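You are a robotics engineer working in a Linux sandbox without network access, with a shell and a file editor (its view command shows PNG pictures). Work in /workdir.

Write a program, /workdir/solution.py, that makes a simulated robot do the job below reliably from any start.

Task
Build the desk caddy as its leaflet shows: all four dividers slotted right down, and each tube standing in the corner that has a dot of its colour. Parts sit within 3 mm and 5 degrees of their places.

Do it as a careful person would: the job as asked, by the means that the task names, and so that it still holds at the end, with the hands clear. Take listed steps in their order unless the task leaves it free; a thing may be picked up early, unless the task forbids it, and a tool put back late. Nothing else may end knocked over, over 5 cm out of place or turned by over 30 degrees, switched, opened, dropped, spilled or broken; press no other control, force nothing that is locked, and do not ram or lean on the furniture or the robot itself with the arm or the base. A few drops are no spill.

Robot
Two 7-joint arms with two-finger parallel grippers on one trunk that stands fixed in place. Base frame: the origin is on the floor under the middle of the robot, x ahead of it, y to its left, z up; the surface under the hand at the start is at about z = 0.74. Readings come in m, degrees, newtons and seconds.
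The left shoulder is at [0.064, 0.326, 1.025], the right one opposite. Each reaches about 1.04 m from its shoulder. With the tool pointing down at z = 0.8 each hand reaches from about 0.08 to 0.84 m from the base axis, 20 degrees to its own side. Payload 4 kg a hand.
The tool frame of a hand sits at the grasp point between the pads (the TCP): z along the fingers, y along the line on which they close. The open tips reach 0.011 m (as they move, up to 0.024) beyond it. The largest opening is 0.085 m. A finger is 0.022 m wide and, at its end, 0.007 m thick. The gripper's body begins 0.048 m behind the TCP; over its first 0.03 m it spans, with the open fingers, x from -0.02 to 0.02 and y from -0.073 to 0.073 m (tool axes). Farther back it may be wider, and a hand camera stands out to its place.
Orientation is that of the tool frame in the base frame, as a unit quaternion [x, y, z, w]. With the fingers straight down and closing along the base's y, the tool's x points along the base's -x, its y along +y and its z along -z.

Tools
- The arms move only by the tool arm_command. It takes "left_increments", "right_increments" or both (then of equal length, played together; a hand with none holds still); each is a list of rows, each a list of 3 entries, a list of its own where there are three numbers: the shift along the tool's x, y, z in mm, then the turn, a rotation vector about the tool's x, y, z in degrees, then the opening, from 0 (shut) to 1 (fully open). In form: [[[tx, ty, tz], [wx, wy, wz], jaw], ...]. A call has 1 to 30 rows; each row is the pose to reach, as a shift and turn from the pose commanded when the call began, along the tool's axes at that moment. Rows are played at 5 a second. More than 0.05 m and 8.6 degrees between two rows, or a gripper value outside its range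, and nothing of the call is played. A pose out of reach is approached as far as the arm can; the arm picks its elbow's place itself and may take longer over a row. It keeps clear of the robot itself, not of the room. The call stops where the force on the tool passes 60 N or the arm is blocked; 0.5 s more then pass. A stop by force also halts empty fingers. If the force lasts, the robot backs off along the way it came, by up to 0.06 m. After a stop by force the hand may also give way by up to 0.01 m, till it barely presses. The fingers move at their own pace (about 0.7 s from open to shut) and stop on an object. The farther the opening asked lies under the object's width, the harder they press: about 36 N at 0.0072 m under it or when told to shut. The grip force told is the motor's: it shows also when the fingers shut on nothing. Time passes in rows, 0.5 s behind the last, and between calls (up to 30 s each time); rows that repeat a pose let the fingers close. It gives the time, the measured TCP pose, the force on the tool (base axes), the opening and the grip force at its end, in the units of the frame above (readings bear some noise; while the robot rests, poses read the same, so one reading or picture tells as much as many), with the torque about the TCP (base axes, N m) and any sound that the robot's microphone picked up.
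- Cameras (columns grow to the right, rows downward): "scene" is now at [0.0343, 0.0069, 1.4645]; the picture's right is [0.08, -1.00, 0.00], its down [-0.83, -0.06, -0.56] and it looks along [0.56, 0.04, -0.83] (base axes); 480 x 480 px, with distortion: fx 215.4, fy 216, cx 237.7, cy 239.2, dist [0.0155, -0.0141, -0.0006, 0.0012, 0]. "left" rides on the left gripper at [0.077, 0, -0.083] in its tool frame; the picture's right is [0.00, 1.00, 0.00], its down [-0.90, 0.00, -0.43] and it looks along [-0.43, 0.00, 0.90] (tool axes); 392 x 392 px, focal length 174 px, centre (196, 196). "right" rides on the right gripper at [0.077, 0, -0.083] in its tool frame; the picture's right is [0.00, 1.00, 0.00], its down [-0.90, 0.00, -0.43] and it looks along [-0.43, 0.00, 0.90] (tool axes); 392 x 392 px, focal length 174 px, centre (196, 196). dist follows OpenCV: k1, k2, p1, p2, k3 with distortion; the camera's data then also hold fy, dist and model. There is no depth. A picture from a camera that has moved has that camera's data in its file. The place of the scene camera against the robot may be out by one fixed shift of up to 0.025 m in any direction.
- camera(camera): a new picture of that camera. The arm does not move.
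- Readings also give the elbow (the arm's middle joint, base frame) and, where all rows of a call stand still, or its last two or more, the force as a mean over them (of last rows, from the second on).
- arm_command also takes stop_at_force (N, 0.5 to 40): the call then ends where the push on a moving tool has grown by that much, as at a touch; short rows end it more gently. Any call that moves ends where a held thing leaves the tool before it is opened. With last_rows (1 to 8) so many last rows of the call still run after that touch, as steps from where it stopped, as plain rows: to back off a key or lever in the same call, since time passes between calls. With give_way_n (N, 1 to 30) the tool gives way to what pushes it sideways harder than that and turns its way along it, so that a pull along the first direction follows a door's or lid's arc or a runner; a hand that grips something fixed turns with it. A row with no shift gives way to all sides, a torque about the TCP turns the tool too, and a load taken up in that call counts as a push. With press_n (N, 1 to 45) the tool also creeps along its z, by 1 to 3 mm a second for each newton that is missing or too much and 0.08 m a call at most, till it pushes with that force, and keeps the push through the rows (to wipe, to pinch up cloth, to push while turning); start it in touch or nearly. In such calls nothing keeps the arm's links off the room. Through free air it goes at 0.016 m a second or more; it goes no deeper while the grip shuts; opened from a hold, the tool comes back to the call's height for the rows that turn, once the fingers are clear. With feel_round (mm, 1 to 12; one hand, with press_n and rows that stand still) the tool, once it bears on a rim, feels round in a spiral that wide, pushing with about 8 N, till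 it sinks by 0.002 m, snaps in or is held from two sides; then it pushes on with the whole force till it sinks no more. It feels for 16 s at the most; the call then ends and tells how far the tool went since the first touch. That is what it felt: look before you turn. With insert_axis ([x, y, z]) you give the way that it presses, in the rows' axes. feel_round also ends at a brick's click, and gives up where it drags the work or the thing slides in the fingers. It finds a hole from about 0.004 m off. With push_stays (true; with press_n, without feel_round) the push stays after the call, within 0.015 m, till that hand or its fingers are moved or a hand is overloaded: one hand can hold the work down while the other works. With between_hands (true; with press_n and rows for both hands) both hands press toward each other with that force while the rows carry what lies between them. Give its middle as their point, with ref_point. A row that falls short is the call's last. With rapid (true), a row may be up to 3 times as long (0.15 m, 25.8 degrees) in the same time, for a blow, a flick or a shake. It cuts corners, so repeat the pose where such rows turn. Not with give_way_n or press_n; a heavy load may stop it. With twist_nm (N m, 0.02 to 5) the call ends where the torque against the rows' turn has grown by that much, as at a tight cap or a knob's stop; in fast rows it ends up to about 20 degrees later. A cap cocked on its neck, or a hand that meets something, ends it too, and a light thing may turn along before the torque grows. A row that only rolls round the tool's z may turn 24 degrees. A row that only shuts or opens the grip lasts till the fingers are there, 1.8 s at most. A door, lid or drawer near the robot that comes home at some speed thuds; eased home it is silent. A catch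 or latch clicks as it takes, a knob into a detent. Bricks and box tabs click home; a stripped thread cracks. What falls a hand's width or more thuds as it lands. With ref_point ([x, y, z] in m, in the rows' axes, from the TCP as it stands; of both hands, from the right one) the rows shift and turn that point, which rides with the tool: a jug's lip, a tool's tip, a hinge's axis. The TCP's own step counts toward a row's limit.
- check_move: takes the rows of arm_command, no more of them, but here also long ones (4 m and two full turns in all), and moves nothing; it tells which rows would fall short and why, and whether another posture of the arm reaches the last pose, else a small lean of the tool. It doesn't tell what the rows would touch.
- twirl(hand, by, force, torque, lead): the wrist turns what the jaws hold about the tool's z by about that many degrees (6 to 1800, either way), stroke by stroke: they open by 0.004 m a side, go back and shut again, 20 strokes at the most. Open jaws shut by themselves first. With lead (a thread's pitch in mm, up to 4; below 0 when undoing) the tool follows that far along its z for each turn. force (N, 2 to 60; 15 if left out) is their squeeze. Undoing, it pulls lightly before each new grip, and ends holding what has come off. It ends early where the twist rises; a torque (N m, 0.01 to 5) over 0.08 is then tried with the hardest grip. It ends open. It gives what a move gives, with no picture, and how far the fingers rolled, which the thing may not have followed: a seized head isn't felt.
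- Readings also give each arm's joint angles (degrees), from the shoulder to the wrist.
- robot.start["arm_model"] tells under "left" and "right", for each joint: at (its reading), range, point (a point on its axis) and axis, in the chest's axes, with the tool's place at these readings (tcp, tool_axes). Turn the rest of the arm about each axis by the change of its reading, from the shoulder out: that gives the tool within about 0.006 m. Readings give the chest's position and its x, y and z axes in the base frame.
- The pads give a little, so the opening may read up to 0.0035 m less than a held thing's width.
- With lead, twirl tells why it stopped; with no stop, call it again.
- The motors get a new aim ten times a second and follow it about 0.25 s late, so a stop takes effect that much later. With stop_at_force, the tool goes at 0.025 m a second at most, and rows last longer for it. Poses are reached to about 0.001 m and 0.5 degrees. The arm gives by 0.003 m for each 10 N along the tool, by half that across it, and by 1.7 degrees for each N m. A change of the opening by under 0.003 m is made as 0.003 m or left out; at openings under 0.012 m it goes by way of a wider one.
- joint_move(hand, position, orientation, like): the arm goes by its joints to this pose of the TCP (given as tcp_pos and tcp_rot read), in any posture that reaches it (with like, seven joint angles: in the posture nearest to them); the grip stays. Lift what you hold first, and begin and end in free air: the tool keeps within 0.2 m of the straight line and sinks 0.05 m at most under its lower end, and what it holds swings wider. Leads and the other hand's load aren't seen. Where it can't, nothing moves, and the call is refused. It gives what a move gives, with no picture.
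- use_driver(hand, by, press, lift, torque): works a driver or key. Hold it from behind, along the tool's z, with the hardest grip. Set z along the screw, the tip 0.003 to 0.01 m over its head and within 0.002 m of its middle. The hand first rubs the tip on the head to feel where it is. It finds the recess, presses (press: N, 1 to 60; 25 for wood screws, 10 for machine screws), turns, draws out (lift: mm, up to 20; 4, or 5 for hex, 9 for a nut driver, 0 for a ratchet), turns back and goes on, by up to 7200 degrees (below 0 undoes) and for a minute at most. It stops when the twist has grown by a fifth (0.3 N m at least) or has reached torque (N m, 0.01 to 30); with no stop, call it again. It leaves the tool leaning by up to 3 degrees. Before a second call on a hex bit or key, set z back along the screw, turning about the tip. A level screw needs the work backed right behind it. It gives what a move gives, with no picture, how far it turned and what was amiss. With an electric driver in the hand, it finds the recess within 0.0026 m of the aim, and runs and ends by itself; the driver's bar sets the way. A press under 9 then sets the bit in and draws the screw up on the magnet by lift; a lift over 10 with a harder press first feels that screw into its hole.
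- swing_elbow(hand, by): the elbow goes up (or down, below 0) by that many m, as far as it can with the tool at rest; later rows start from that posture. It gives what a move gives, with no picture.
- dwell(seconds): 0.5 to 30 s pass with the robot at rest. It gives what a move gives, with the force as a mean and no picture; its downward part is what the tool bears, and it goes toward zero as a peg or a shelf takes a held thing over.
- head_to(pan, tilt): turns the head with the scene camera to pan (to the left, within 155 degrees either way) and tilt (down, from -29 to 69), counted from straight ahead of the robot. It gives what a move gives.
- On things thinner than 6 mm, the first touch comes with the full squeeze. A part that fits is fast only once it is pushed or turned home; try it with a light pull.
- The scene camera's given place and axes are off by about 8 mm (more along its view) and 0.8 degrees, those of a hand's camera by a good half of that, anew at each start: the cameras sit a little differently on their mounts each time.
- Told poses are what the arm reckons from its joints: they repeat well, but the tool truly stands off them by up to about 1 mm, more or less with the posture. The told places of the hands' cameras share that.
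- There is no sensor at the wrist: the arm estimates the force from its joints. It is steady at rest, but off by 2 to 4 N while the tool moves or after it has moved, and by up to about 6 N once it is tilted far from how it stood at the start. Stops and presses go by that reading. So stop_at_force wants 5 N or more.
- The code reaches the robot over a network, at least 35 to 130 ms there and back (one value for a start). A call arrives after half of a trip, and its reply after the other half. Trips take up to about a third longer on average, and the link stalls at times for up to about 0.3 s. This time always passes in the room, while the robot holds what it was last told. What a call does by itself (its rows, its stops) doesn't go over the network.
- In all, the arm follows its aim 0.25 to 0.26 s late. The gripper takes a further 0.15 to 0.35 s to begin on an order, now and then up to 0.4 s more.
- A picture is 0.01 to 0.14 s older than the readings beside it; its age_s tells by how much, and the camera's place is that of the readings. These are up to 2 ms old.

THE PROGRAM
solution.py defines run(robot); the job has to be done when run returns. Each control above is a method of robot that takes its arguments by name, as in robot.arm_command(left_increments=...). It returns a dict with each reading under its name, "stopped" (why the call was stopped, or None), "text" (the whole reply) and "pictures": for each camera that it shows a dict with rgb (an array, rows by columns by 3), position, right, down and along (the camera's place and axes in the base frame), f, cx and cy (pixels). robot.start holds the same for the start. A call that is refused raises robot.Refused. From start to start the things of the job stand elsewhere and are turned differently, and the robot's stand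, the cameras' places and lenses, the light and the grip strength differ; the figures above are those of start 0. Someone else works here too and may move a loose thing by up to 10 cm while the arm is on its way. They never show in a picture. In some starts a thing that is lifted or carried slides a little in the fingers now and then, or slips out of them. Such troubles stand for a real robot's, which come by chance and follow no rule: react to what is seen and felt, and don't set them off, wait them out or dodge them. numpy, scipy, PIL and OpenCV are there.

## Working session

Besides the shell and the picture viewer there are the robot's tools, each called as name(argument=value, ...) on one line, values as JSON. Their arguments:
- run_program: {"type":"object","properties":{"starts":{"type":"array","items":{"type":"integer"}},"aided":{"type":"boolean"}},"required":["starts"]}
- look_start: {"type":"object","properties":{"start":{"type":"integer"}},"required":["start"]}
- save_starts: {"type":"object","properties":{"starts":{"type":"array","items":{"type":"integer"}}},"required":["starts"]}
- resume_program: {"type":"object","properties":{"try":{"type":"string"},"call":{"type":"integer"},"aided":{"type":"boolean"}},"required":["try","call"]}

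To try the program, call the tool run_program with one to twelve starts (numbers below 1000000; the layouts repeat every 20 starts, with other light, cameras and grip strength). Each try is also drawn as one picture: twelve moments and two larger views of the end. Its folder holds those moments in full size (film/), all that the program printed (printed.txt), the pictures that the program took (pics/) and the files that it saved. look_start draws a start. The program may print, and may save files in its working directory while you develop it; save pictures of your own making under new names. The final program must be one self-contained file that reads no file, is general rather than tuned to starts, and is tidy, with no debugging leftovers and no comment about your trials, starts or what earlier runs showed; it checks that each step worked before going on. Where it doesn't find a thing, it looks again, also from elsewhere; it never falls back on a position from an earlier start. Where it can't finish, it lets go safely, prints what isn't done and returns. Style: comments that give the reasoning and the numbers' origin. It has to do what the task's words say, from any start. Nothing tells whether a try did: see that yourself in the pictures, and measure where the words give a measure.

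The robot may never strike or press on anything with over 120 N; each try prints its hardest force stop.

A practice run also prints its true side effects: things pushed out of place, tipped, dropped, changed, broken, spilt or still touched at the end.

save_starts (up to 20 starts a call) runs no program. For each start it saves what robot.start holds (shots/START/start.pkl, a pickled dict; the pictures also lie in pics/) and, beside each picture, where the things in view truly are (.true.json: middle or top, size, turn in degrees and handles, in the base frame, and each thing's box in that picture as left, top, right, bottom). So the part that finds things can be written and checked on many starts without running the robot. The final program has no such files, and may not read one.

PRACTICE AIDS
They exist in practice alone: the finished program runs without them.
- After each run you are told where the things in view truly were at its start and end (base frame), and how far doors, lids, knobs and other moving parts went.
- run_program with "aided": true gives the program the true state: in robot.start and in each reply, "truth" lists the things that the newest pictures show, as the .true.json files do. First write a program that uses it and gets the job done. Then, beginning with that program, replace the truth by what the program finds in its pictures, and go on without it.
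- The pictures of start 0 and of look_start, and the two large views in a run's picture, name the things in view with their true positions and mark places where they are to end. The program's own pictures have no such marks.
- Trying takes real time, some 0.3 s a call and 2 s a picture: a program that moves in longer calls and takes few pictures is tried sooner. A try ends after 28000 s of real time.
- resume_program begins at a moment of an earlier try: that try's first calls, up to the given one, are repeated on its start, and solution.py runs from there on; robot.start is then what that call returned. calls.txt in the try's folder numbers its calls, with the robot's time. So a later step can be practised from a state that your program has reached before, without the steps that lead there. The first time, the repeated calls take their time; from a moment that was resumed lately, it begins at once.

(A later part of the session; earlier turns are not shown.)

```bash
cd /workdir; cat src/c_motion.py
```

```text
# ---------------------------------------------------------------------------------------------
# The arms.

# The hand camera in the tool frame, as the task gives it.
CAMERA = frame((0.077, 0, -0.083)) @ spin(Y, -25.5) @ spin(Z, 90)
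FULL_OPENING = 0.085
MARGIN = 11 * MM    # kept on the way: a few mm for the fits' errors, and more for a slide in the fingers


def tilt_and_heading(tool):
    """Splits the tool's turn into a tipping from straight down (a vector) and a heading."""
    tip = tipping(-Z, tool[:3, 2])
    return rotation_between(np.eye(4), tip), bearing(tip[:3, :3].T @ tool[:3, 0])


def raised(pose, z):
    return frame((pose[0, 3], pose[1, 3], z), pose[:3, :3])


def sweep(a, b, step, long_way=False):
    """Tool poses from a to b, `step` m and 7 degrees apart at most (a row may have 8.6)."""
    (tilt_a, heading), (tilt_b, heading_b) = tilt_and_heading(a), tilt_and_heading(b)
    turn = wrapped(heading_b - heading)
    if long_way:
        turn -= np.copysign(360, turn)
    shift = b[:3, 3] - a[:3, 3]
    count = int(np.ceil(max(1, np.linalg.norm(shift) / step,
                            (abs(turn) + 0.6 * np.linalg.norm(tilt_b - tilt_a)) / 7,
                            np.linalg.norm(tilt_b - tilt_a) / 6)))
    return [frame(a[:3, 3] + share * shift) @ spin(tilt_a + share * (tilt_b - tilt_a), 1)
            @ pointing_down(heading + share * turn) for share in np.arange(1, count + 1) / count]


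class Room:
    """What one hand has to keep clear of, as things stand."""

    def __init__(self, arm, without=(), foreseen=()):
        """`foreseen` lists (opening, tool pose, held part's pose) that the other hand will take."""
        self.arm, self.bench, other = arm, arm.bench, arm.other
        solids = self.bench.solids(arm.load, *without)
        self.hands = [] if other in without else [other.hand]
        for width, tool, load in foreseen:
            self.hands.append((hand_shape(round(width / MM)), tool))
            solids.append(load)
        self.bones = np.concatenate([np.zeros((0, 3))] + [other.bones(tool) for _, tool in self.hands])
        self.points = np.concatenate([np.zeros((0, 3))] + [moved(pose, thing.skin)
                                                           for thing, pose in solids + self.hands])

    def thing_gap(self, thing, pose):
        """The gap between this thing and the others, up to 30 mm."""
        local = (self.points - pose[:3, 3]) @ pose[:3, :3]
        low, high = thing.boxes[:, 0].min(0) - 30 * MM, thing.boxes[:, 1].max(0) + 30 * MM
        local = local[((local > low) & (local < high)).all(1)]
        return thing.depth_of(local).min(initial=30 * MM)

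    def ground_gap(self, thing, pose):
        corners = moved(pose, thing.corners)
        # The table ends 0.24 m beyond each end of the mat, on one side at a wall.
        side = 0.60 - np.abs(moved(inverse(self.bench.mat.pose), corners)[:, 1]).max()
        return min((corners[:, 2] - self.bench.ground(corners)).min(), side)

    def gap(self, tool, width, ground=True):
        """The smallest gap round the hand at this pose; the arms keep 0.11 m between their axes."""
        hand = hand_shape(round(width / MM))
        gap = self.thing_gap(hand, tool)
        if ground:
            gap = min(gap, self.ground_gap(hand, tool))
        if self.hands:
            apart = np.linalg.norm(self.arm.bones(tool)[:, None] - self.bones, axis=2)
            gap = min(gap, apart.min() - 0.11)
        return gap

    def moving_gap(self, tool):
        """The same for the hand as it is now, with what it holds."""
        arm = self.arm
        gap = self.gap(tool, max(arm.width, arm.jaw))
        if arm.load:
            pose = tool @ arm.hold
            gap = min(gap, self.thing_gap(arm.load, pose), self.ground_gap(arm.load, pose))
        return gap


class Arm:
    # Shoulder to elbow, elbow to wrist, wrist to TCP: from robot.start["arm_model"].
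    UPPER, FORE, HAND = 0.4208, 0.3143, 0.3095

    def __init__(self, bench, name):
        self.bench, self.name = bench, name
        self.side = 1 if name == "left" else -1
        self.shoulder = np.array([0.06, 0.335 * self.side, 1.025])
        self.other = None
        self.mount = np.zeros(6)        # how the camera truly sits: a step from its told pose
        self.aim, self.jaw = self.pose, FULL_OPENING    # as last commanded
        self.load = self.hold = None    # the held part, and its pose in the tool frame
        self.grip = None                # the way in which it was taken
        self.tangled = False            # whether its posture kept it from a pose that should be in reach

    @property
    def pose(self):
        now = self.bench.readings
        return frame(now[self.name + "_tcp_pos"], Rotation.from_quat(now[self.name + "_tcp_rot"]).as_matrix())

    @property
    def width(self):
        return float(np.clip(self.bench.readings[self.name + "_grip_width"], 0, FULL_OPENING))

    @property
    def hand(self):
        return hand_shape(round(self.width / MM)), self.pose

    @property
    def rest(self):
        """High in front of the arm's own shoulder, where it is in nobody's way."""
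        return frame((0.34, 0.32 * self.side, 1.06)) @ pointing_down(0)

    # -- What the arm can reach ---------------------------------------------------------------

    def elbow_and_wrist(self, tools):
        """Both from the shoulder, with the elbow straight up as the arm likes it."""
        wrist = tools[..., :3, 3] - self.HAND * tools[..., :3, 2] - self.shoulder
        span = np.linalg.norm(wrist, axis=-1, keepdims=True)
        ahead = wrist / span
        foot = np.minimum((self.UPPER ** 2 - self.FORE ** 2 + span ** 2) / (2 * span), self.UPPER - MM)
        return foot * ahead + np.sqrt(self.UPPER ** 2 - foot ** 2) * unit(Z - ahead * ahead[..., 2:]), wrist

    def bones(self, tool):
        """Points along the forearm and the wrist."""
        elbow, wrist = self.shoulder + self.elbow_and_wrist(tool)
        return np.r_[np.linspace(elbow, wrist, 8), np.linspace(wrist, tool[:3, 3] - 0.16 * tool[:3, 2], 4)]

    def joints(self, tools):
        """The seven joint angles for a pose, or for each of an array of poses."""
        def signed(a, b, axis):
            return np.degrees(np.arctan2(dot(np.cross(a, b), axis), dot(a, b)))

        upper, wrist = self.elbow_and_wrist(tools)
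        fore, fingers = unit(wrist - upper), tools[..., :3, 2]
        elbow_axis, wrist_axis = unit(np.cross(upper, fore)), unit(np.cross(fore, fingers))
        return np.stack([-self.side * bearing(wrist), signed(Z, upper, elbow_axis), np.zeros(wrist.shape[:-1]),
                         angle(upper, fore), self.side * signed(elbow_axis, wrist_axis, fore),
                         angle(fore, fingers), self.side * signed(wrist_axis, -tools[..., :3, 1], fingers)], -1)

    def strain(self, tools):
        """How awkward poses are: 0 in the middle of the joints' ranges, infinite out of reach."""
        # Well inside the ranges of the arm model, and clear of the straight elbow and the straight
        # wrist, where other joints would have to spin.
        low, high = np.array([(24, -130, 14, -152), (138, 130, 108, 152)])
        q = self.joints(tools)[..., 3:]
        spare = np.minimum(q - low, high - q)
        return np.where(spare.min(-1) > 0, (np.clip(1 - spare / 20, 0, 1) ** 2).sum(-1), np.inf)

    # -- Plain moves --------------------------------------------------------------------------

    def holds(self):
        """Whether something keeps the fingers apart; empty, they read within 0.6 mm of their aim."""
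        return self.width > self.jaw + 1.3 * MM

    def play(self, poses, feel=None):
        """Runs through these tool poses. With `feel` (N) it ends at a touch and then gives True."""
        for first in range(0, len(poses), 30):
            part = poses[first:first + 30]
            rows = [[((inverse(self.aim) @ pose)[:3, 3] / MM).tolist(),
                     rotation_between(self.aim, pose).tolist(), self.jaw / FULL_OPENING] for pose in part]
            options = {"stop_at_force": feel} if feel else {}
            stopped = self.bench.call("arm_command", **{self.name + "_increments": rows}, **options)["stopped"]
            miss = step_between(part[-1], self.pose)
            astray = not within(miss, 8, 3)
            # Rows count from the commanded pose, which isn't told. After a stop it is near the
            # measured one; else the reading corrects it by a part only, as friction scatters that.
            self.aim = self.pose if stopped or astray else nudged(part[-1], 0.3 * miss)
            self.tangled |= astray and not stopped
            if stopped and self.load:
                self.bench.call("dwell", seconds=0.5)   # emptied fingers need a moment to shut
            self.bench.check_loads()
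            if stopped and feel:
                return True
            if stopped or astray:
                raise Setback(f"the {self.name} hand was held up: {stopped or 'out of reach'}")
        return False

    def move(self, goal, step=15 * MM, feel=None):
        return self.play(sweep(self.aim, goal, step), feel)

    def shift(self, by, step=15 * MM, feel=None):
        return self.move(frame(by) @ self.aim, step, feel)

    def settle(self, goal):
        """Moves to the goal, then takes out what friction leaves (up to a millimetre)."""
        self.move(goal, 4 * MM)
        for _ in range(3):
            miss = step_between(self.pose, goal)
            if np.linalg.norm((goal - self.pose)[:2, 3]) < 0.35 * MM:
                break
            self.move(nudged(self.aim, 0.8 * miss))

    def clear_off(self):
        """Rises straight up, the way it came, until it has the usual room all round."""
        room = Room(self)
        for rise in np.arange(0, 0.2, 0.01):
            if room.moving_gap(frame(rise * Z) @ self.aim) > MARGIN:
                break
        if rise:
            self.shift(rise * Z)

    def set_jaw(self, width):
        self.jaw = float(np.clip(width, 0, FULL_OPENING))
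        self.play([self.aim])

    def let_go(self, width):
        self.load = None
        self.set_jaw(width)

    def unwind(self):
        """Goes to rest by the joints, into the posture that `joints` reckons with."""
        self.bench.call("joint_move", hand=self.name, position=self.rest[:3, 3].tolist(),
                        orientation=Rotation.from_matrix(self.rest[:3, :3]).as_quat().tolist(),
                        like=self.joints(self.rest).tolist())
        self.aim, self.tangled = self.pose, False

    # -- Moves round things -------------------------------------------------------------------

    def passes(self, poses, room, margin):
        """Whether all these poses are in reach, one after the other, and clear."""
        poses = np.array(poses)
        if np.isinf(self.strain(poses[2:])).any() or np.abs(np.diff(self.joints(poses), axis=0)).max() > 45:
            return False
        return all(room.moving_gap(pose) > margin for pose in poses[:0:-1])

    def route(self, goal, turns):
        """Legs (from, to, long way round) to the goal, or None. `turns` lists ways to go, each
        as the points (x, y) to pass and a cost; each metre of extra height costs 6."""
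        room, start = Room(self), self.aim
        margin = min(MARGIN, room.moving_gap(start) - MM, room.moving_gap(goal) - MM)
        level = max(start[2, 3], goal[2, 3])
        options = [(cost + 6 * extra, points, level + extra)
                   for points, cost in turns for extra in (0, 0.015, 0.03, 0.05, 0.08, 0.12, 0.17, 0.23)]
        ways = [[start, goal]] if not self.load else []
        for _, points, z in sorted(options, key=lambda option: option[0])[:400]:
            # The hand makes its whole turn on the first level leg.
            ways.append([start, raised(start, z), *(frame((*point, z), goal[:3, :3]) for point in points),
                         raised(goal, z), goal])
        winding = -self.side * (self.joints(goal) - self.joints(start))[[0, 6]].sum()
        tried = {}
        for way in ways:
            legs = []
            for a, b in zip(way, way[1:]):
                if np.abs(a - b).max() < 0.5 * MM:
                    continue
                # The last joint has stops, so the hand may have to turn the long way round.
                turn = wrapped(tilt_and_heading(b)[1] - tilt_and_heading(a)[1])
                long_way = abs(turn) > 20 and abs(turn - winding) > 180
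                key = a.tobytes(), b.tobytes()
                if key not in tried:
                    tried[key] = self.passes([a] + sweep(a, b, 15 * MM, long_way), room, margin)
                if not tried[key]:
                    break
                legs.append((a, b, long_way))
            else:
                return legs
        return None

    def go(self, goal):
        """Travels to the goal clear of everything; the other hand makes way if it has to."""
        self.ask_room([goal])
        turns = self.bench.ways(self, goal)
        legs = self.route(goal, turns)
        if legs is None and self.other.make_way():
            legs = self.route(goal, turns)
        self.travel(legs)

    def ask_room(self, poses):
        """Sends the other hand off if it stands within 15 mm of where this one is going."""
        room = Room(self, [thing for thing, _ in self.bench.solids()])
        if min(room.gap(pose, max(self.width, self.jaw), ground=False) for pose in poses) < 15 * MM:
            self.other.make_way()

    def make_way(self):
        if self.load or within(step_between(self.aim, self.rest), 20, 10):
            return False
        self.travel(self.route(self.rest, self.bench.ways(self, self.rest)))
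        return True

    def travel(self, legs):
        if legs is None:
            raise Setback(f"the {self.name} hand finds no clear way")
        for a, b, long_way in legs:
            # 0.1 m/s with a part, 0.2 m/s without; each leg ends at rest, so no corner is cut.
            self.play(sweep(a, b, (20 if self.load else 40) * MM, long_way))

    # -- Looking ------------------------------------------------------------------------------

    def snap(self):
        # The hand still creeps by up to a millimetre when a move's call returns.
        self.bench.call("dwell", seconds=0.5)
        self.bench.check_loads()
        picture = self.bench.robot.camera(camera=self.name)["pictures"][self.name]
        return View(picture, [self.hand, self.other.hand], self)

    def viewpoint(self, points, azimuth, tilt, distance, room, heading=None):
        """A tool pose from which the camera sees these points, as nearly as can be from the
        `azimuth` side, `tilt` from straight above and at this distance; None if there is none."""
        target = points.mean(0)
        wished = (spin(Z, azimuth) @ spin(Y, tilt))[:3, 2]
        now = tilt_and_heading(self.aim)[1]
        # The fingers fill the picture's lower part, so the target is put above its middle.
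        right, down, far = np.array(list(itertools.product((-0.4, 0, 0.4), (-0.45, -0.2, 0.05), (1, 1.2, 1.5)))).T
        tools, costs = [], []
        for facing, lean in itertools.product(range(0, 360, 15), range(-50, 51, 10)):
            axes = pointing_down(facing, lean)
            turning = abs(wrapped(facing - now)) / 120 if heading is None else abs(wrapped(facing - heading)) / 25
            rays = unit(np.c_[right, down, np.ones(len(far))]) @ (axes @ CAMERA)[:3, :3].T
            poses = np.tile(axes, (len(far), 1, 1))
            poses[:, :3, 3] = target - distance * far[:, None] * rays - (axes @ CAMERA)[:3, 3]
            tools.append(poses)
            costs.append(np.linalg.norm(rays + wished, axis=1) / 0.25 + 5 * (far - 1) + abs(lean) / 50 + turning
                         + 1.5 * np.hypot(right, down + 0.2))
        tools, costs = np.concatenate(tools), np.concatenate(costs)
        easy = self.strain(tools) < 0.7
        for tool in tools[easy][np.argsort(costs[easy])[:1500]]:
            camera = tool @ CAMERA
            local = moved(inverse(camera), points)
            hits = first_hits(camera[:3, 3], unit(points - camera[:3, 3]), room.hands + [(hand_shape(85), tool)])
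            # The picture spans 1.13 to each side for each 1 ahead.
            seen = (np.abs(local[:, :2]).max(1) < 1.05 * local[:, 2]) & (hits > np.linalg.norm(local, axis=1))
            if seen.mean() >= 0.75 and room.gap(tool, FULL_OPENING) > 22 * MM:
                return tool
        return None

    def look(self, points, azimuth, tilt, distance, heading=None, room=None):
        """Goes to such a viewpoint and gives the picture, in a list that is empty if it can't."""
        room = room or Room(self, () if self.other.load else (self.other,))
        tool = self.viewpoint(points, azimuth, tilt, distance, room, heading)
        if tool is None:
            return []
        if Room(self).gap(self.aim, FULL_OPENING) > 5 * MM:
            self.jaw = FULL_OPENING
        self.go(tool)
        return [self.snap()]
```

```bash
cd /workdir; cat src/d_bench.py
```

```text
# ---------------------------------------------------------------------------------------------
# The bench: what is where, and how it is found.

# A right fit has a merit of 0.7 to 0.95, a wrong one up to about 0.4.
SURE, DOUBTFUL = 0.55, 0.25


class Bench:
    def __init__(self, robot):
        self.robot, self.readings = robot, robot.start
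        self.arms = Arm(self, "left"), Arm(self, "right")
        self.arms[0].other, self.arms[1].other = self.arms[::-1]
        self.mat, self.leaflet, self.shell = Mat(), Leaflet(), Shell()
        self.racks = []
        self.cards = [Card(f"short divider {n}", False) for n in (1, 2, 3)] + [Card("long divider", True)]
        self.tubes = [Tube("yellow", 110 * MM), Tube("blue", 110 * MM),
                      Tube("purple", 80 * MM), Tube("green", 80 * MM)]
        self.parts = self.cards + self.tubes    # in the leaflet's order
        self.dots = {}                          # colour -> corner of the shell (signs of x and y)
        self.missing = {}                       # part -> where it was last, if anywhere
        self.seated = {}                        # part -> its place, in the shell's frame

    def call(self, control, **arguments):
        try:
            self.readings = getattr(self.robot, control)(**arguments)
        except self.robot.Refused as refusal:
            raise Setback(f"{control} was refused: {refusal}")
        return self.readings

    def solids(self, *without):
        things = [self.leaflet, self.shell, *self.racks, *self.parts]
        return [(thing, thing.pose) for thing in things if thing.pose is not None and thing not in without]

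    def surface(self, points):
        """The height of the mat or the table under these points."""
        on_mat = (np.abs(moved(inverse(self.mat.pose), points)[:, :2]) < self.mat.boxes[0, 1, :2]).all(1)
        return np.where(on_mat, MAT_Z, TABLE_Z)

    def ground(self, points):
        """The height that a hand must stay above: that surface, or more while a part is missing."""
        return TALLEST if self.missing else self.surface(points)

    def clutter(self, *without):
        """A tree that tells how far a point (x, y) is from the nearest thing."""
        return cKDTree(np.concatenate([moved(pose, thing.skin)[:, :2] for thing, pose in self.solids(*without)]))

    def mat_points(self, step):
        xs, ys = (np.linspace(-half, half, 1 + round(2 * half / step)) for half in (0.12, 0.32))
        return moved(self.mat.pose, pose_grid(xs, ys, [0], [np.eye(4)])[:, :3, 3])

    def ways(self, arm, goal):
        """Ways to the goal for Arm.route. A part is carried over bare mat as far as it can be,
        since a fall onto other things could upset them."""
        start, end = arm.aim[:2, 3], goal[:2, 3]
        if not arm.load or np.linalg.norm(end - start) < 0.03:
            return [([], 0), ([(start + end) / 2 - 0.12 * X[:2]], 0.3)]
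        clutter = self.clutter(arm.load)
        part = goal @ arm.hold
        at = (inverse(self.shell.pose) @ part)[:2, 3]
        doors = [[]]
        if (np.abs(at) < Shell.HALF).all():
            # Points just outside the four walls, level with the goal along each wall.
            extent = np.abs((moved(part, arm.load.corners) - part[:3, 3]) @ self.shell.pose[:3, :2]).max(0)
            doors += [[end + self.shell.pose[:2, k] * (sign * (Shell.HALF[k] + extent[k] + 0.02) - at[k])]
                      for k in (0, 1) for sign in (-1, 1)]
        ways = []
        for middle, door in itertools.product([[]] + [[point[:2]] for point in self.mat_points(0.07)], doors):
            line = [start, *middle, *door, end]
            cost = 0.06 * (len(line) - 2)
            for a, b in zip(line, line[1:]):
                near = clutter.query(np.linspace(a, b, 12) + (part[:2, 3] - end))[0]
                cost += np.linalg.norm(b - a) * (1 + 4 * np.clip(1.5 - near / 0.04, 0, 1).mean())
            ways.append((middle + door, cost))
        return ways

    # -- Keeping track of the parts -----------------------------------------------------------

    def holder(self, part):
        return next((arm for arm in self.arms if arm.load is part), None)

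    def found(self, part, pose):
        part.pose = pose
        self.missing.pop(part, None)
        arm = self.holder(part)
        if arm:
            arm.hold = inverse(arm.pose) @ pose

    def lose(self, part):
        if part.pose is not None:
            self.missing[part], part.pose = part.place.copy(), None
        self.seated.pop(part, None)

    def check_loads(self):
        """Brings held parts along with their hands, and notices when one is gone."""
        for arm in self.arms:
            part = arm.load
            if part and part.pose is not None:
                part.pose = arm.pose @ arm.hold
            if part and not arm.holds():
                arm.load = None
                self.lose(part)
                raise Setback(f"the {part.name} slipped from the {arm.name} hand")

    def refit(self, part, views, unsure, others=()):
        """Fits a known part to new views; if that is poor, from the `others` guesses too."""
        solids = self.solids(part)
        best = Fit(part, part.pose, views, solids, unsure)
        if best.merit < 0.75:
            fits = [Fit(part, guess, views, solids, unsure) for guess in others]
            best = max([best] + fits, key=lambda fit: fit.merit - 0.05 * (fit is not best))
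        return best

    def right_way_up(self, part, fit, views):
        """Only its notch tells a short divider from the same one upside down."""
        if part not in self.cards[:3]:
            return fit
        flipped = Fit(part, fit.pose @ spin(X, 180), views, self.solids(part), spread(1, 1), (2, 1.5))
        return flipped if flipped.merit > fit.merit + 0.015 else fit

    def track_shell(self, views):
        """Follows the shell, with what is in it, if it was moved. Gives whether it was."""
        solids = self.solids(self.shell, *self.seated)
        unsure = spread((5, 5, 0), (0, 0, 3))
        fit = Fit(self.shell, self.shell.pose, views, self.solids(self.shell), unsure)
        if fit.seen > 40 and fit.merit < SURE:
            near = np.arange(-0.12, 0.121, 0.012)
            poses = self.shell.pose @ pose_grid(near, near, [0], [spin(Z, yaw) for yaw in range(-60, 61, 10)])
            guess, _ = ColourSearch(self.shell.probes, views, solids).best(poses, spread((6, 6, 0), (0, 0, 5)))[0]
            fit = Fit(self.shell, guess, views, solids, unsure, (9, 6, 4, 2.5, 1.5))
            if fit.merit < SURE:
                raise Setback("the shell isn't where it was")
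        if fit.seen <= 40 or within(step_between(self.shell.pose, fit.pose), 3.5, 2):
            return False
        change = fit.pose @ inverse(self.shell.pose)
        for thing in [self.shell, *self.seated]:
            thing.pose = change @ thing.pose
        return True

    def anchor(self, views):
        """Corrects each view by the shell in it. What is then fitted is right against the shell,
        whatever the arms and their cameras are off by."""
        for view in views:
            fit = Fit(self.shell, self.shell.pose, [view], self.solids(self.shell), spread(1.5, 0.5))
            view.anchor = self.shell.pose @ inverse(fit.pose) @ view.anchor

    # -- The first look round -----------------------------------------------------------------

    def survey(self):
        self.racks, self.missing = [], {part: None for part in self.parts}
        for part in self.parts:
            part.pose = None
        for arm in self.arms:
            arm.unwind()
        self.find_mat_and_leaflet(self.find_shell_roughly())

        close, wide = [], []
        for arm in self.arms:
            close += self.calibrate(arm)
            area = moved(self.mat.pose, rectangle(0.12, 0.14, 0.03, 0.1)[0] + 0.25 * arm.side * Y)
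            for azimuth, tilt in ((-100 * arm.side, 30), (180, 35), (110 * arm.side, 30)):
                wide += arm.look(area, azimuth, tilt, 0.3)
            arm.make_way()
        # Seen from both sides and from afar, a turned shell is told from a rolled camera.
        self.shell.pose = Fit(self.shell, self.shell.pose, close + wide, [], spread((3, 3, 0), (0, 0, 2)),
                              (3, 2, 1.5, 1.5), self.arms).pose
        self.read_dots(close)
        views = close[::3] + wide
        self.find_mat_and_leaflet(views)
        for tube in self.tubes:
            fit = self.search_tube(tube, views)
            if fit.merit > SURE:
                self.found(tube, fit.pose)
            else:
                self.missing[tube] = fit.pose[:3, 3]
        self.find_racks(views)

    def find_shell_roughly(self):
        """Finds the shell in the scene camera's picture, turning the head if need be."""
        poses = pose_grid(np.arange(0.25, 0.85, 0.012), np.arange(-0.5, 0.5, 0.012), [MAT_Z],
                          [spin(Z, yaw) for yaw in range(-90, 90, 12)])
        for pan in (0, 25, -25):
            self.call("head_to", pan=pan, tilt=50)
            views = [View(self.robot.camera(camera="scene")["pictures"]["scene"], [arm.hand for arm in self.arms])]
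            pose, score = ColourSearch(self.shell.probes, views, []).best(poses, spread((6, 6, 0), (0, 0, 5)))[0]
            if score > 0.42:
                self.shell.pose = pose
                return views + [arm.snap() for arm in self.arms]
        raise Setback("the shell is nowhere to be seen")

    def find_mat_and_leaflet(self, views):
        """Searches widely round the shell at first, and refines on later calls."""
        turns = [spin(Z, yaw) for yaw in range(-30, 31, 4)]
        ys = np.arange(-0.3, 0.3, 0.012)
        for thing, xs, z, slope in ((self.mat, np.arange(-0.15, 0.15, 0.012), MAT_Z, np.eye(4)),
                                    (self.leaflet, np.arange(0.1, 0.36, 0.008), TABLE_Z, Leaflet.SLOPE)):
            if thing.pose is None:
                poses = pose_grid(self.shell.place[0] + xs, self.shell.place[1] + ys, [z], turns @ slope)
            else:
                near = np.arange(-0.04, 0.041, 0.008)
                poses = pose_grid(thing.place[0] + near, thing.place[1] + 3 * near, [z], turns @ slope)
            thing.pose = ColourSearch(thing.probes, views, []).best(poses, spread((5, 5, 0), (0, 0, 1.5)))[0][0]

    def calibrate(self, arm):
        """Finds how the camera sits on its hand, some 5 mm and half a degree from where it is
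        told, from pictures of the shell's rim taken with the hand turned and leaning all ways."""
        for attempt in range(3):
            rim = moved(self.shell.pose, rectangle(*Shell.HALF, Shell.RIM, 0.05)[0])
            out = bearing(self.shell.place - arm.shoulder) + 20 * attempt
            views, arm.mount = [], np.zeros(6)
            for turn, azimuth, tilt in ((-120, -120, 25), (-60, 130, 20), (0, 0, 0), (0, 180, 30),
                                        (60, -130, 20), (120, 120, 25)):
                views += arm.look(rim, out + azimuth, tilt, 0.21, out + turn)
            if len(views) < 4:
                continue
            search = ColourSearch(self.shell.probes, views, [])
            guess, _ = search.polished(self.shell.pose, spread((20, 20, 0), (0, 0, 4)))
            fit = Fit(self.shell, guess, views, [], spread((10, 10, 0), (0, 0, 3)), (9, 7, 5, 3, 2, 1.5, 1.5), [arm])
            self.shell.pose = fit.pose
            if fit.merit > 0.7:
                return views
        raise Setback(f"the {arm.name} camera doesn't make out the shell")

    def read_dots(self, views):
        """Gives each tube the corner whose dot is most like it, no corner twice."""
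        corners = list(itertools.product((1, -1), repeat=2))
        likeness = np.zeros((4, 4))
        for view, (k, corner) in itertools.product(views, enumerate(corners)):
            ring = Tube.ring(np.arange(0, 360, 45), Shell.FLOOR + MM, 6 * MM) + (*(Shell.CORNER * corner), 0)
            ring = moved(self.shell.pose, ring)
            pixels = view.pixels(moved(inverse(view.pose), ring))
            seen = view.shows(pixels) & ~view.hides(ring, self.solids())
            for n, tube in enumerate(self.tubes):
                likeness[n, k] += sampled(view.likeness(tube.colour), pixels) @ seen / len(ring)
        order = max(itertools.permutations(range(4)), key=lambda order: likeness[range(4), order].sum())
        if likeness[range(4), order].min() < 0.5:
            raise Setback("the dots in the shell can't be read")
        self.dots = {tube.colour: corners[k] for tube, k in zip(self.tubes, order)}

    def find_racks(self, views):
        """Finds the racks by their colour on the mat, and the dividers that stand in them."""
        for cards in (self.cards[3:], self.cards[:3]):
            model, rack = cards[0], Rack(cards[0])
            places = self.mat_points(0.006)
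            blobs = ColourSearch([(4 * MM * np.r_[[X], [Y]] + 16 * MM * Z, "card", 1)], views, self.solids())
            places = places[blobs.scores(np.array([frame(place) for place in places])) > 0.5]
            poses = np.array([frame(place) for place in places] + [self.mat.pose])[:, None] \
                @ [spin(Z, yaw) for yaw in range(0, 180, 6)]
            found = ColourSearch(rack.probes, views, self.solids()).best(
                poses.reshape(-1, 4, 4), spread((3, 3, 0), (0, 0, 2)), len(cards) + 3, 0.045)
            # Short and long racks look much alike; the divider's outline tells them apart.
            fits = [Fit(model, pose @ frame(model.height / 2 * Z), views, self.solids() + [(rack, pose)],
                        spread((3, 3, 0.5), (2, 0.3, 1.5))) for pose, _ in found]
            poses = []
            for fit in sorted(fits, key=lambda fit: -fit.merit):
                if fit.merit > SURE and all(np.linalg.norm((fit.pose - pose)[:3, 3]) > 0.02 for pose in poses):
                    poses.append(fit.pose)
            # The nearest goes first, so that no divider is lifted over another.
            for card, pose in zip(cards, sorted(poses[:len(cards)], key=lambda pose: pose[0, 3])):
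                self.found(card, pose)
                self.racks.append(Rack(card))
                foot = (pose @ frame(-card.height / 2 * Z))[:2, 3]
                self.racks[-1].pose = frame((*foot, MAT_Z)) @ spin(Z, bearing(pose[:3, 0]))

    # -- Finding a part that is missing -------------------------------------------------------

    def search_tube(self, tube, views):
        """The best fit of the tube in these views: standing, lying, or at any slant on other things."""
        solids = self.solids(tube)
        x, y, _ = self.mat.place
        space = pose_grid(x + np.arange(-0.22, 0.36, 0.015), y + np.arange(-0.6, 0.6, 0.015),
                          np.arange(0.76, 0.93 if self.holder(tube) else 0.86, 0.015), [np.eye(4)])
        blobs = ColourSearch([(5 * MM * np.r_[[Z], [-Z]], tube.colour, 1)], views, solids)
        search = ColourSearch(tube.probes, views, solids)
        lying = [spin(Z, yaw) @ spin(Y, 90) for yaw in range(0, 180, 20)]
        slanting = [spin(Z, yaw) @ spin(Y, tilt) for yaw in range(0, 360, 30) for tilt in (15, 45, 75)]
        fits = []
        for blob, _ in blobs.best(space, np.zeros(6), 3, 0.07):
            xs, ys, zs = blob[:3, 3, None] + np.arange(-0.036, 0.04, 0.012)
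            starts = search.best(pose_grid(xs[1::2], ys[1::2], zs[1::2], slanting), spread(8, 10))
            for rise, turns, yaw in ((tube.height / 2, [np.eye(4)], 0), (Tube.RADIUS, lying, 7)):
                poses = pose_grid(xs, ys, [0], turns)
                poses[:, 2, 3] = self.surface(poses[:, :3, 3]) + rise
                starts += search.best(poses, spread((6, 6, 0), (0, 0, yaw)))
            for pose, _ in starts:
                fits.append(Fit(tube, pose, views, solids, spread(5, (5, 5, 0)), (8, 6, 4, 3, 2, 1.5)))
            if max(fit.merit for fit in fits) > 0.7:
                break
        best = max(fits, key=lambda fit: fit.merit)
        # The colour search is loosest along the tube, where only a few edges hold it.
        fits = [Fit(tube, best.pose @ frame(slide * MM * Z), views, solids, spread(4, (4, 4, 0)))
                for slide in (0, -14, -7, 7, 14)]
        return max(fits, key=lambda fit: fit.merit)

    def search_card(self, card, views):
        """The best fit of the divider in these views, or None if they hold no likely edge."""
        solids = self.solids(card)
        search = LineSearch(card, views, solids)
        guesses = search.guesses()
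        if not len(guesses):
            return None
        fits = [Fit(card, pose, views, solids, spread(3, 4))
                for pose, _ in search.best(guesses, spread(3, 3 if card.long else 5), 8, 8 * MM)]
        # The edges of known things bear out a wrong pose too, but only new ones count in full.
        for fit, newness in zip(fits, search.scores(np.array([fit.pose for fit in fits]))):
            fit.support *= min(1, newness / 0.35)
        return self.right_way_up(card, max(fits, key=lambda fit: fit.merit), views)

    def look_round(self, spot):
        """Four pictures of a spot from all sides, by the nearer hand that is free."""
        arm = min(self.arms, key=lambda arm: np.linalg.norm(spot - arm.shoulder) + bool(arm.load))
        arm.other.make_way()
        points = spot + rectangle(0.04, 0.04, 0, 0.04)[0]
        out = bearing(spot - arm.shoulder)
        return [view for turn in (-135, -45, 45, 135) for view in arm.look(points, out + turn, 32, 0.23)]

    def find(self, part):
        """Looks for a missing part: where it was last, then all over the table."""
        search = self.search_card if part in self.cards else self.search_tube
        last = self.missing[part]
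        spots = [self.mat.place + (x, y, 0.02) for x in (-0.08, 0.14) for y in (-0.42, -0.21, 0, 0.21, 0.42)]
        if last is not None:
            last = last if self.holder(part) else np.r_[last[:2], MAT_Z + 0.02]
            spots = [last] + sorted(spots, key=lambda spot: np.linalg.norm(spot - last))
        for spot in spots:
            for closer in (False, True):
                views = self.look_round(spot)
                fit = len(views) > 1 and (self.track_shell(views) or True) and search(part, views)
                if not fit or fit.merit < DOUBTFUL:
                    break
                if fit.merit > SURE and (closer or np.linalg.norm(fit.pose[:3, 3] - spot) < 0.08):
                    self.found(part, fit.pose)
                    self.check_others(part, views)
                    return
                spot = fit.pose[:3, 3]
        raise Setback(f"the {part.name} is nowhere to be seen")

    def check_others(self, part, views):
        """What fell may have hit something else; such a part counts as missing too."""
        for other in self.parts:
            if other is not part and other.pose is not None and not self.holder(other):
                fit = self.refit(other, views, other.unsure)
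                if fit.seen > 80 and fit.merit < 0.4:
                    self.lose(other)
```

```bash
cd /workdir; cat src/e_job.py
```

```text
# ---------------------------------------------------------------------------------------------
# Ways to take hold of a part.

class Grip:
    """`tool` is the tool's pose in the part's frame and `width` the part's between the pads; the
    fingers come in at `opening` and leave at `release`. `cost` ranks it among the others."""

    def __init__(self, tool, cost, width, opening, release, pinch=False, aside=0):
        # A hand that comes in off centre, to miss a neighbour, draws the part to its middle.
        self.tool, self.centred = tool @ frame(aside * Y), tool
        self.cost, self.pinch = cost, pinch
        self.width, self.opening, self.release = width, opening, release


def face_grips(card):
    """By the faces, from the top edge: the only grip with which a divider can be slotted in."""
    depths = (31, 10) if card.long else (11, 6)     # of the pads' middle, 15 mm beyond the TCP
    return [Grip(frame((along * MM, 0, card.height / 2 - depth * MM)) @ pointing_down(0, lean) @ frame(-15 * MM * Z),
                 abs(along) / 20 + (depth != depths[0]) + (lean / 40) ** 2, Card.THICKNESS, 21 * MM, 16 * MM)
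            for lean in range(-40, 41, 10) for along in (0, -12, 12, -24, 24) for depth in depths]


def edge_grips(card):
    """A pinch across the top and bottom edges near one end, for a divider that lies."""
    down = -card.pose[2, :3]
    into = Y * np.sign(down[1])
    middle = Card.WING / 2 - card.height / 2
    ends = (72, 58, 83) if card.long else (33, 20)
    grips = []
    # Square to the card grips best; upright, the lower finger gets nearer to the ground. The pads'
    # friction holds the card up to some 25 degrees out of square.
    slope = np.degrees(np.arctan2(down[2], abs(down[1])))
    for skew in {0, *(np.clip(slope * share, -25, 25).round() for share in (0.5, 1))}:
        ahead = unit(into + np.tan(np.radians(skew)) * Z)
        width = Card.WING * np.cos(np.radians(skew)) + Card.THICKNESS * np.sin(np.radians(abs(skew)))
        past = Card.WING / 2 * np.sin(np.radians(abs(skew)))    # to the farther edge
        for end, side, camera, lean, depth, spare in itertools.product(
                ends, (-1, 1), (-1, 1), (0, -12, 12, -25, 25), (5, 1.2), (14, 8)):
            axes = frame(axes=np.column_stack([camera * X, np.cross(ahead, camera * X), ahead])) @ spin(Y, lean)
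            # The tips' leading corner goes `depth` beyond the middle of the card's thickness.
            back = tip_reach(width) + 11 * MM * np.tan(np.radians(abs(lean))) - past - depth * MM
            cost = (end != ends[0]) + (camera == side) + abs(lean) / 15 + abs(skew) / 15 + (depth < 5) + (spare < 14)
            grips.append(Grip(frame((side * end * MM, 0, middle)) @ axes @ frame(-back * Z), 0.6 * cost,
                              width, width + spare * MM, Card.WING + 12 * MM, pinch=True))
    return grips


def round_grips(tube):
    """Across the tube near its upper end, which leaves the fingers above the shell's rim."""
    insets = (40, 22) if tube.height > 0.1 else (18, 30)
    grips = []
    for lean, inset, (opening, aside) in itertools.product(
            (0, *range(15, 91, 15), *range(-15, -91, -15)), insets, ((68, 0), (54, 0), (54, -6), (54, 6))):
        tool = frame((tube.height / 2 - inset * MM) * Z) @ pointing_down(0, lean) @ frame(-8 * MM * Z)
        cost = 0.4 * (inset != insets[0]) + 0.6 * (opening < 68) + abs(aside) / 3
        if hand_shape(68).depth_of(moved(inverse(tool), tube.skin)).min() > 3 * MM:
            grips.append(Grip(tool, cost, 2 * Tube.RADIUS, opening * MM, 52 * MM, aside=aside * MM))
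    return grips


# ---------------------------------------------------------------------------------------------
# The job.

class Job:
    BACK = 55 * MM      # the hand takes its last look at a part this far short of the grip
    DEPTH = Shell.RIM - Shell.FLOOR
    HOVER = DEPTH + 14 * MM     # a part is lined up this far above its place

    def __init__(self, robot):
        self.bench = Bench(robot)
        self.shunned = []   # tool poses at which a step failed

    # -- Where a part is to go ----------------------------------------------------------------

    def places(self, part):
        """The part's free places in the shell's frame. Of the short dividers' slots, the one
        farthest from the racks comes first, so that none is carried over another."""
        bench, rise = self.bench, Shell.FLOOR + part.height / 2
        if part in bench.tubes:
            return [frame((*(Shell.CORNER * bench.dots[part.colour]), rise))]
        if part.long:
            return [frame(rise * Z) @ spin(Z, 90)]
        slots = [frame((0, k * Shell.SLOT_PITCH, rise)) for k in (-1, 0, 1)]
        slots.sort(key=lambda slot: -sum(np.linalg.norm((bench.shell.pose @ slot - rack.pose)[:3, 3])
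                                         for rack in bench.racks))
        taken = [place for other, place in bench.seated.items() if other is not part]
        return [slot for slot in slots if not any(np.allclose(slot, place) for place in taken)]

    def note_if_seated(self, part):
        """The task allows 3 mm and 5 degrees. The slots and cells leave less play than that, so
        what matters is that the part is in them and right down; a fit may be off by a millimetre."""
        self.bench.seated.pop(part, None)
        for place in self.places(part):
            off = inverse(self.bench.shell.pose @ place) @ part.pose
            upright = abs(off[2, 2]) if part in self.bench.tubes else min(off[2, 2], abs(off[0, 0]))
            if np.linalg.norm(off[:2, 3]) < 4 * MM and abs(off[2, 3]) < 2.2 * MM and upright > np.cos(np.radians(5)):
                self.bench.seated[part] = place
        return part in self.bench.seated

    def free_spots(self, part):
        """A few points on the mat, well apart, that are far from other things and near the robot."""
        points = self.bench.mat_points(0.02)
        merit = np.minimum(self.bench.clutter(part).query(points[:, :2])[0], 0.1)
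        merit -= 0.1 * np.linalg.norm(points - part.place, axis=1) + 0.1 * np.abs(points[:, 1])
        spots = []
        for _ in range(3):
            spots.append(points[np.argmax(merit)])
            merit[np.linalg.norm(points - spots[-1], axis=1) < 0.1] = -np.inf
        return spots

    def stages(self, part):
        """Where a part may be taken, best first, as (action, function of arm and grip giving poses).
        All but the first are for a part that can't be put in its place as it is held."""
        spots = self.free_spots(part)

        def on_mat(turns):
            return lambda arm, grip: [frame(spot - moved(turn, part.corners)[:, 2].min() * Z) @ turn
                                      for spot in spots for turn in turns]

        def home(arm, grip):
            return [] if grip.pinch else [self.bench.shell.pose @ self.places(part)[0]]

        def between_hands(arm, grip):
            # With the top edge tipped toward the other arm, both hands lean by 45 degrees.
            return [raised(frame(spot), TALLEST + 0.035) @ spin(Z, yaw) @ spin(X, 45 * arm.side)
                    for spot in spots for yaw in (0, -25, 25)] if grip.pinch else []

        def lying(tilts):
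            return on_mat([spin(Z, yaw) @ spin(X, tilt) for yaw in range(0, 360, 45) for tilt in tilts])

        if part in self.bench.tubes:
            return [(self.insert, home), (self.set_down, on_mat([np.eye(4)])), (self.set_down, lying([90]))]
        return [(self.insert, home), (self.hand_over, between_hands), (self.set_down, lying([90, 35]))]

    # -- Choosing a grip ----------------------------------------------------------------------

    def efforts(self, arm, tools):
        """How awkward it is to work at these tool poses, with room to back off and to lift."""
        slant = angle(tools[:, :3, 2], -Z)
        nearby = np.array([tools, frame(0.08 * Z) @ tools, tools @ frame(-self.BACK * Z)])
        costs = arm.strain(nearby).max(0) + np.where(slant < 75, (slant / 35) ** 2, np.inf)
        costs += 0.5 * (arm.joints(tools)[:, 6] / 150) ** 2 + np.abs(tools[:, 1, 3] - arm.shoulder[1])
        for tool in self.shunned:
            costs += 1.5 * (np.abs(tools - tool)[:, :3] < (0.3, 0.3, 0.3, 0.015)).all((1, 2))
        return costs

    @staticmethod
    def clearance(room, tool, grip, picking):
        """The least gap round the hand at work and on its way in or out."""
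        away, opening = (-tool[:3, 2], grip.opening) if picking else (Z, grip.release)
        gap = np.inf
        for distance, width in ((0, opening), (0, grip.width), (0.015, opening), (0.03, opening), (0.055, opening)):
            pose = frame(distance * away) @ tool
            # A pinch may graze what the card lies on, since it feels its way.
            gap = min(gap, room.gap(pose, width) + 2.5 * MM * grip.pinch)
            if gap < 1.5 * MM:
                break
        return gap

    def easiest(self, room, tools, efforts, grip, picking):
        """The cost and the number of the best of these tool poses that has room."""
        best = np.inf, None
        for k in np.argsort(efforts):
            if efforts[k] >= best[0]:
                break
            gap = self.clearance(room, tools[k], grip, picking)
            cost = efforts[k] + max(0, 1 - gap / (8 * MM)) ** 2 * 2
            if gap > 1.5 * MM and cost < best[0]:
                best = cost, k
        return best

    def plan(self, part, arms):
        """The best (arm, grip, part's pose as gripped, next action, tool pose for it)."""
        giver = self.bench.holder(part)
        if part in self.bench.tubes:
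            grips = round_grips(part)
            # With its x upward, one of a lying tube's symmetries faces straight up.
            self.bench.found(part, part.pose @ spin(Z, bearing(part.pose[2, :2])))
        else:
            grips = face_grips(part) + ([] if giver else edge_grips(part))
        starts = part.pose @ part.symmetries
        rooms = {arm: Room(arm, (part, arm.other)) for arm in arms}
        for action, goals in self.stages(part):
            options = []
            for arm, grip in itertools.product(arms, grips):
                ends = goals(arm, grip)
                picks = starts @ grip.tool
                if len(ends) and angle(picks[:, :3, 2], -Z).min() < 75:
                    drops = (np.array(ends)[:, None] @ part.symmetries @ grip.centred).reshape(-1, 4, 4)
                    # Reaching across would put this arm in the way of the one that watches.
                    across = 2 * np.abs(picks[:, 1, 3] - arm.shoulder[1])
                    efforts = self.efforts(arm, picks) + across, self.efforts(arm, drops)
                    options.append((grip.cost + efforts[0].min() + efforts[1].min(), arm, grip, picks, drops, efforts))
            best, least = None, np.inf
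            for bound, arm, grip, picks, drops, efforts in sorted(options, key=lambda option: option[0]):
                if bound >= least:
                    break
                cost, pick = self.easiest(Room(arm, (part,)) if giver else rooms[arm], picks, efforts[0], grip, True)
                if pick is not None:
                    more, drop = self.easiest(rooms[arm], drops, efforts[1], grip, False)
                    if grip.cost + cost + more < least:
                        best, least = (arm, grip, starts[pick], action, drops[drop]), grip.cost + cost + more
            if best:
                return best
        raise Setback(f"the {part.name} lies where no hand can take it")

    # -- Taking a part ------------------------------------------------------------------------

    def fetch(self, part, arms):
        bench, giver = self.bench, self.bench.holder(part)
        arm, grip, pose, action, drop = self.plan(part, arms)
        bench.found(part, pose)
        if action == self.insert and not giver:
            self.watch(arm, part, drop, grip.width, inverse(grip.centred))
        self.shunned.append(part.pose @ grip.tool)
        arm.jaw = grip.opening
        arm.ask_room([part.pose @ grip.tool])
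        arm.go(part.pose @ grip.tool @ frame(-self.BACK * Z))

        # It may have been moved meanwhile.
        views = [hand.snap() for hand in (arm, giver) if hand]
        fit = bench.refit(part, views, part.unsure)
        if grip.pinch or giver:
            fit = bench.right_way_up(part, fit, views)
        if fit.seen > 20 and fit.merit < 0.45:
            bench.lose(part)
            raise Setback(f"the {part.name} isn't where it was")
        bench.found(part, fit.pose)
        if not within(step_between(pose, fit.pose), 6, 6):
            raise Setback(f"the {part.name} lies otherwise than it seemed")

        tool = part.pose @ grip.tool
        arm.move(tool @ frame(-30 * MM * Z))
        if grip.pinch:
            # A flat divider is only 3 mm high, so the tips feel for the ground. They stand out
            # farther as they shut, and are drawn back by that much.
            arm.move(tool @ frame(-6 * MM * Z), 5 * MM, feel=8)
            if arm.move(tool @ frame(5 * MM * Z), 2 * MM, feel=6):
                arm.move(arm.aim @ frame((tip_reach(grip.opening) - tip_reach(grip.width) + 0.3 * MM) * Z))
            blocked = step_between(arm.pose, tool)[2] > 3 * MM
        else:
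            blocked = arm.move(tool, 5 * MM, feel=9)
        if blocked or not self.shut_on(arm, part, grip):
            arm.set_jaw(grip.opening)
            arm.move(tool @ frame(-self.BACK * Z))
            bench.lose(part)
            raise Setback(f"the {arm.name} hand didn't get hold of the {part.name}")
        self.shunned.pop()

        if giver:
            giver.let_go(giver.grip.release)
            giver.move(giver.aim @ frame(-0.07 * Z))
            giver.make_way()
        else:
            # Out of a rack the way is along the divider, which may lean a little.
            stands = abs(part.pose[2, 2]) > 0.99
            if arm.shift(20 * MM * (part.pose[:3, 2] * np.sign(part.pose[2, 2]) if stands else Z), 5 * MM, feel=20):
                arm.let_go(grip.opening)
                bench.lose(part)
                raise Setback(f"the {part.name} is stuck")
        arm.clear_off()

    def shut_on(self, arm, part, grip):
        """Shuts the fingers on the part, taking it from the other hand if that holds it."""
        giver = self.bench.holder(part)
        if giver:
            giver.load = None
        if grip.width > 0.02:
            # A tube, or a card on its edges, could be crushed: the fingers slow down before it and
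            # ask for only 4 mm less than its width, which gives some 20 N.
            arm.set_jaw(grip.width + 5 * MM)
            arm.set_jaw(grip.width - 4 * MM)
        else:
            arm.set_jaw(0)
        if not arm.holds() or arm.width > grip.width + 7 * MM:
            if giver:
                giver.load = part
            return False
        arm.load, arm.grip, arm.hold = part, grip, inverse(grip.centred)
        if grip.pinch:
            arm.hold = inverse(arm.pose) @ part.pose
        return True

    # -- Taking it on -------------------------------------------------------------------------

    def deliver(self, arm, first_stage=0):
        """Takes the held part to the best place that this hand can reach with it."""
        part, room = arm.load, Room(arm, (arm.other,))
        for action, goals in self.stages(part)[first_stage:]:
            ends = goals(arm, arm.grip)
            if len(ends):
                tools = (np.array(ends)[:, None] @ part.symmetries @ inverse(arm.hold)).reshape(-1, 4, 4)
                # Of poses that are about as good, the one with least turning is taken.
                turning = np.abs(arm.joints(tools) - arm.joints(arm.aim))[:, 6] / 200
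                _, best = self.easiest(room, tools, self.efforts(arm, tools) + turning, arm.grip, False)
                if best is not None:
                    self.shunned.append(tools[best])
                    return action(arm, tools[best])
        raise Setback(f"the {arm.name} hand can't take the {part.name} anywhere")

    def hand_over(self, arm, tool):
        arm.go(tool)
        part = arm.load
        views = [arm.snap()]
        fit = self.bench.refit(part, views, spread(3, 6), [part.pose @ spin(X, tilt) for tilt in (-20, -10, 10, 20)])
        fit = self.bench.right_way_up(part, fit, views)
        if fit.merit < SURE:
            self.bench.lose(part)
            raise Setback(f"the {part.name} has shifted in the {arm.name} hand")
        self.bench.found(part, fit.pose)
        self.fetch(part, [arm.other])

    def set_down(self, arm, tool):
        part = arm.load
        arm.go(frame(25 * MM * Z) @ tool)
        arm.shift(-40 * MM * Z, 3 * MM, feel=7)
        arm.let_go(arm.grip.release)
        self.bench.lose(part)
        arm.move(arm.aim @ frame(-self.BACK * Z))
        arm.clear_off()

    def watch(self, arm, part, tool, width, hold):
        """Posts the other hand where its camera will see the part come to the rim, unless it is there."""
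        bench, watcher = self.bench, arm.other
        tools = [frame(rise * Z) @ tool for rise in (self.HOVER, 0)]
        pose = tools[0] @ hold
        if self.post is not None and within(step_between(self.post[0], watcher.aim), 5, 3) \
                and within(step_between(self.post[1], tool), 20, 35):
            return
        toward = watcher.shoulder - pose[:3, 3]
        if part in bench.cards:
            # A divider's own hand sees it edge on, so this one looks at its face.
            toward = pose[:3, 1] * np.sign(pose[:3, 1] @ toward)
        points = moved(pose, part.skin)
        points = points[points[:, 2] < points[:, 2].min() + 0.025][::7]
        room = Room(watcher, (arm,), [(width, tool, (part, tool @ hold)) for tool in tools])
        room.hands += bench.solids(part)
        bench.track_shell(watcher.look(points, bearing(toward), 55, 0.2, room=room))
        self.post = watcher.aim, tool

    def line_up(self, arm, place):
        """Looks at the held part over the shell, and gives the tool pose that would seat it."""
        bench, part = self.bench, arm.load
        views = [arm.snap(), arm.other.snap()]
        if bench.track_shell(views) and np.linalg.norm((bench.shell.pose @ place - part.pose)[:2, 3]) > 0.012:
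            raise Setback("the shell has been moved")
        bench.anchor(views)
        # It may have slid or swung in the fingers, but stays square to them.
        slides = [frame(drop * MM * Z) @ arm.pose @ frame(15 * MM * Z) @ spin(Y, swing) @ frame(-15 * MM * Z) @ arm.hold
                  for drop in (0, -6, -12, 6) for swing in (0, -7, 7)]
        fit = bench.refit(part, views, spread((3, 1.5, 3), (1, 3, 1)) if part in bench.cards else part.unsure, slides)
        if fit.merit < 0.45:
            bench.lose(part)
            raise Setback(f"the {part.name} has shifted in the {arm.name} hand")
        bench.found(part, fit.pose)
        return bench.shell.pose @ place @ inverse(arm.hold)

    def insert(self, arm, tool):
        bench, part = self.bench, arm.load
        place = inverse(bench.shell.pose) @ tool @ arm.hold
        self.watch(arm, part, tool, arm.width, arm.hold)
        arm.go(frame(self.HOVER * Z) @ tool)
        self.watch(arm, part, tool, arm.width, arm.hold)
        # The openings leave 1.5 to 2 mm to each side. After a miss the aim is varied by less than that.
        for aside in ((0, 0), (0, 0), (1.2, 0), (-1.2, 0), (0, 1.2), (0, -1.2)):
            for _ in range(4):
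                tool = self.line_up(arm, place)
                near = within(step_between(arm.pose, frame(self.HOVER * Z) @ tool), 3, 1.2)
                if near:
                    break
                arm.move(frame(self.HOVER * Z) @ tool, 5 * MM)
            tool = frame((bench.shell.pose @ place)[:3, :2] @ aside * MM) @ tool
            arm.settle(frame((self.DEPTH + 4 * MM) * Z) @ tool)
            if self.lower(arm, tool):
                break
            arm.shift((tool[2, 3] + self.HOVER - arm.aim[2, 3]) * Z, 5 * MM)
        else:
            raise Setback(f"the {part.name} doesn't go into its place")

        arm.let_go(arm.grip.release)
        arm.shift(45 * MM * Z, 8 * MM)
        arm.clear_off()
        self.inspect([part], [arm.snap(), arm.other.snap()])
        if part not in bench.seated:
            raise Setback(f"the {part.name} isn't right in its place")

    def lower(self, arm, tool):
        """Lowers the part until it touches, and gives whether that is on the shell's floor."""
        # The force reading wanders by up to 4 N, so a touch half way down is tried again harder.
        for force in (9, 14):
            touched = arm.shift((tool[2, 3] - 8 * MM - arm.aim[2, 3]) * Z, 2 * MM, feel=force)
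            height = arm.pose[2, 3] - tool[2, 3]
            if not touched or not 2 * MM < height < self.DEPTH - 8 * MM:
                break
        return touched and abs(height) < 2.5 * MM

    def inspect(self, parts, views):
        """Checks in these views whether the parts are in their places."""
        bench = self.bench
        bench.track_shell(views)
        bench.anchor(views)
        for part in parts:
            fit = bench.refit(part, views, part.unsure)
            if fit.seen > 20 and fit.merit < 0.4:
                bench.lose(part)
            else:
                bench.found(part, fit.pose)
                self.note_if_seated(part)

    # -- The whole ----------------------------------------------------------------------------

    post = None

    def advance(self, part):
        """Does the next thing that brings the part nearer to its place."""
        bench = self.bench
        if bench.missing:
            lost = next(iter(bench.missing))
            bench.find(lost)
            if not bench.holder(lost):
                self.note_if_seated(lost)
        elif bench.holder(part):
            self.deliver(bench.holder(part))
        else:
            self.fetch(part, bench.arms)

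    def regroup(self):
        """After a setback: brings the hands into free air, and into a good posture."""
        for arm in self.bench.arms:
            with contextlib.suppress(Setback):
                arm.clear_off()
            with contextlib.suppress(Setback):
                if arm.tangled:
                    arm.unwind()

    def attempt(self, step, *arguments):
        try:
            step(*arguments)
            return True
        except Setback as setback:
            print(f"Setback: {setback}")
            self.regroup()
            return False

    def build(self):
        bench = self.bench
        if not any(self.attempt(bench.survey) for _ in range(3)):
            return
        for _ in range(3):
            for part in bench.parts:
                self.shunned = []
                for _ in range(60):
                    if part in bench.seated and not bench.missing:
                        break
                    self.attempt(self.advance, part)
                else:
                    return
            self.attempt(lambda: self.inspect(bench.parts, bench.look_round(bench.shell.place + 0.06 * Z)))
            if len(bench.seated) == len(bench.parts):
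                return

    def finish(self):
        """Puts down what a hand still holds, takes the hands away and tells what is left undone."""
        for arm in self.bench.arms:
            if arm.load:
                self.attempt(self.deliver, arm, 2)
            self.attempt(arm.make_way)
        undone = [part.name for part in self.bench.parts if part not in self.bench.seated]
        print("Not in place: " + ", ".join(undone) if undone else "The caddy is built.")


def run(robot):
    job = Job(robot)
    job.build()
    job.finish()
```

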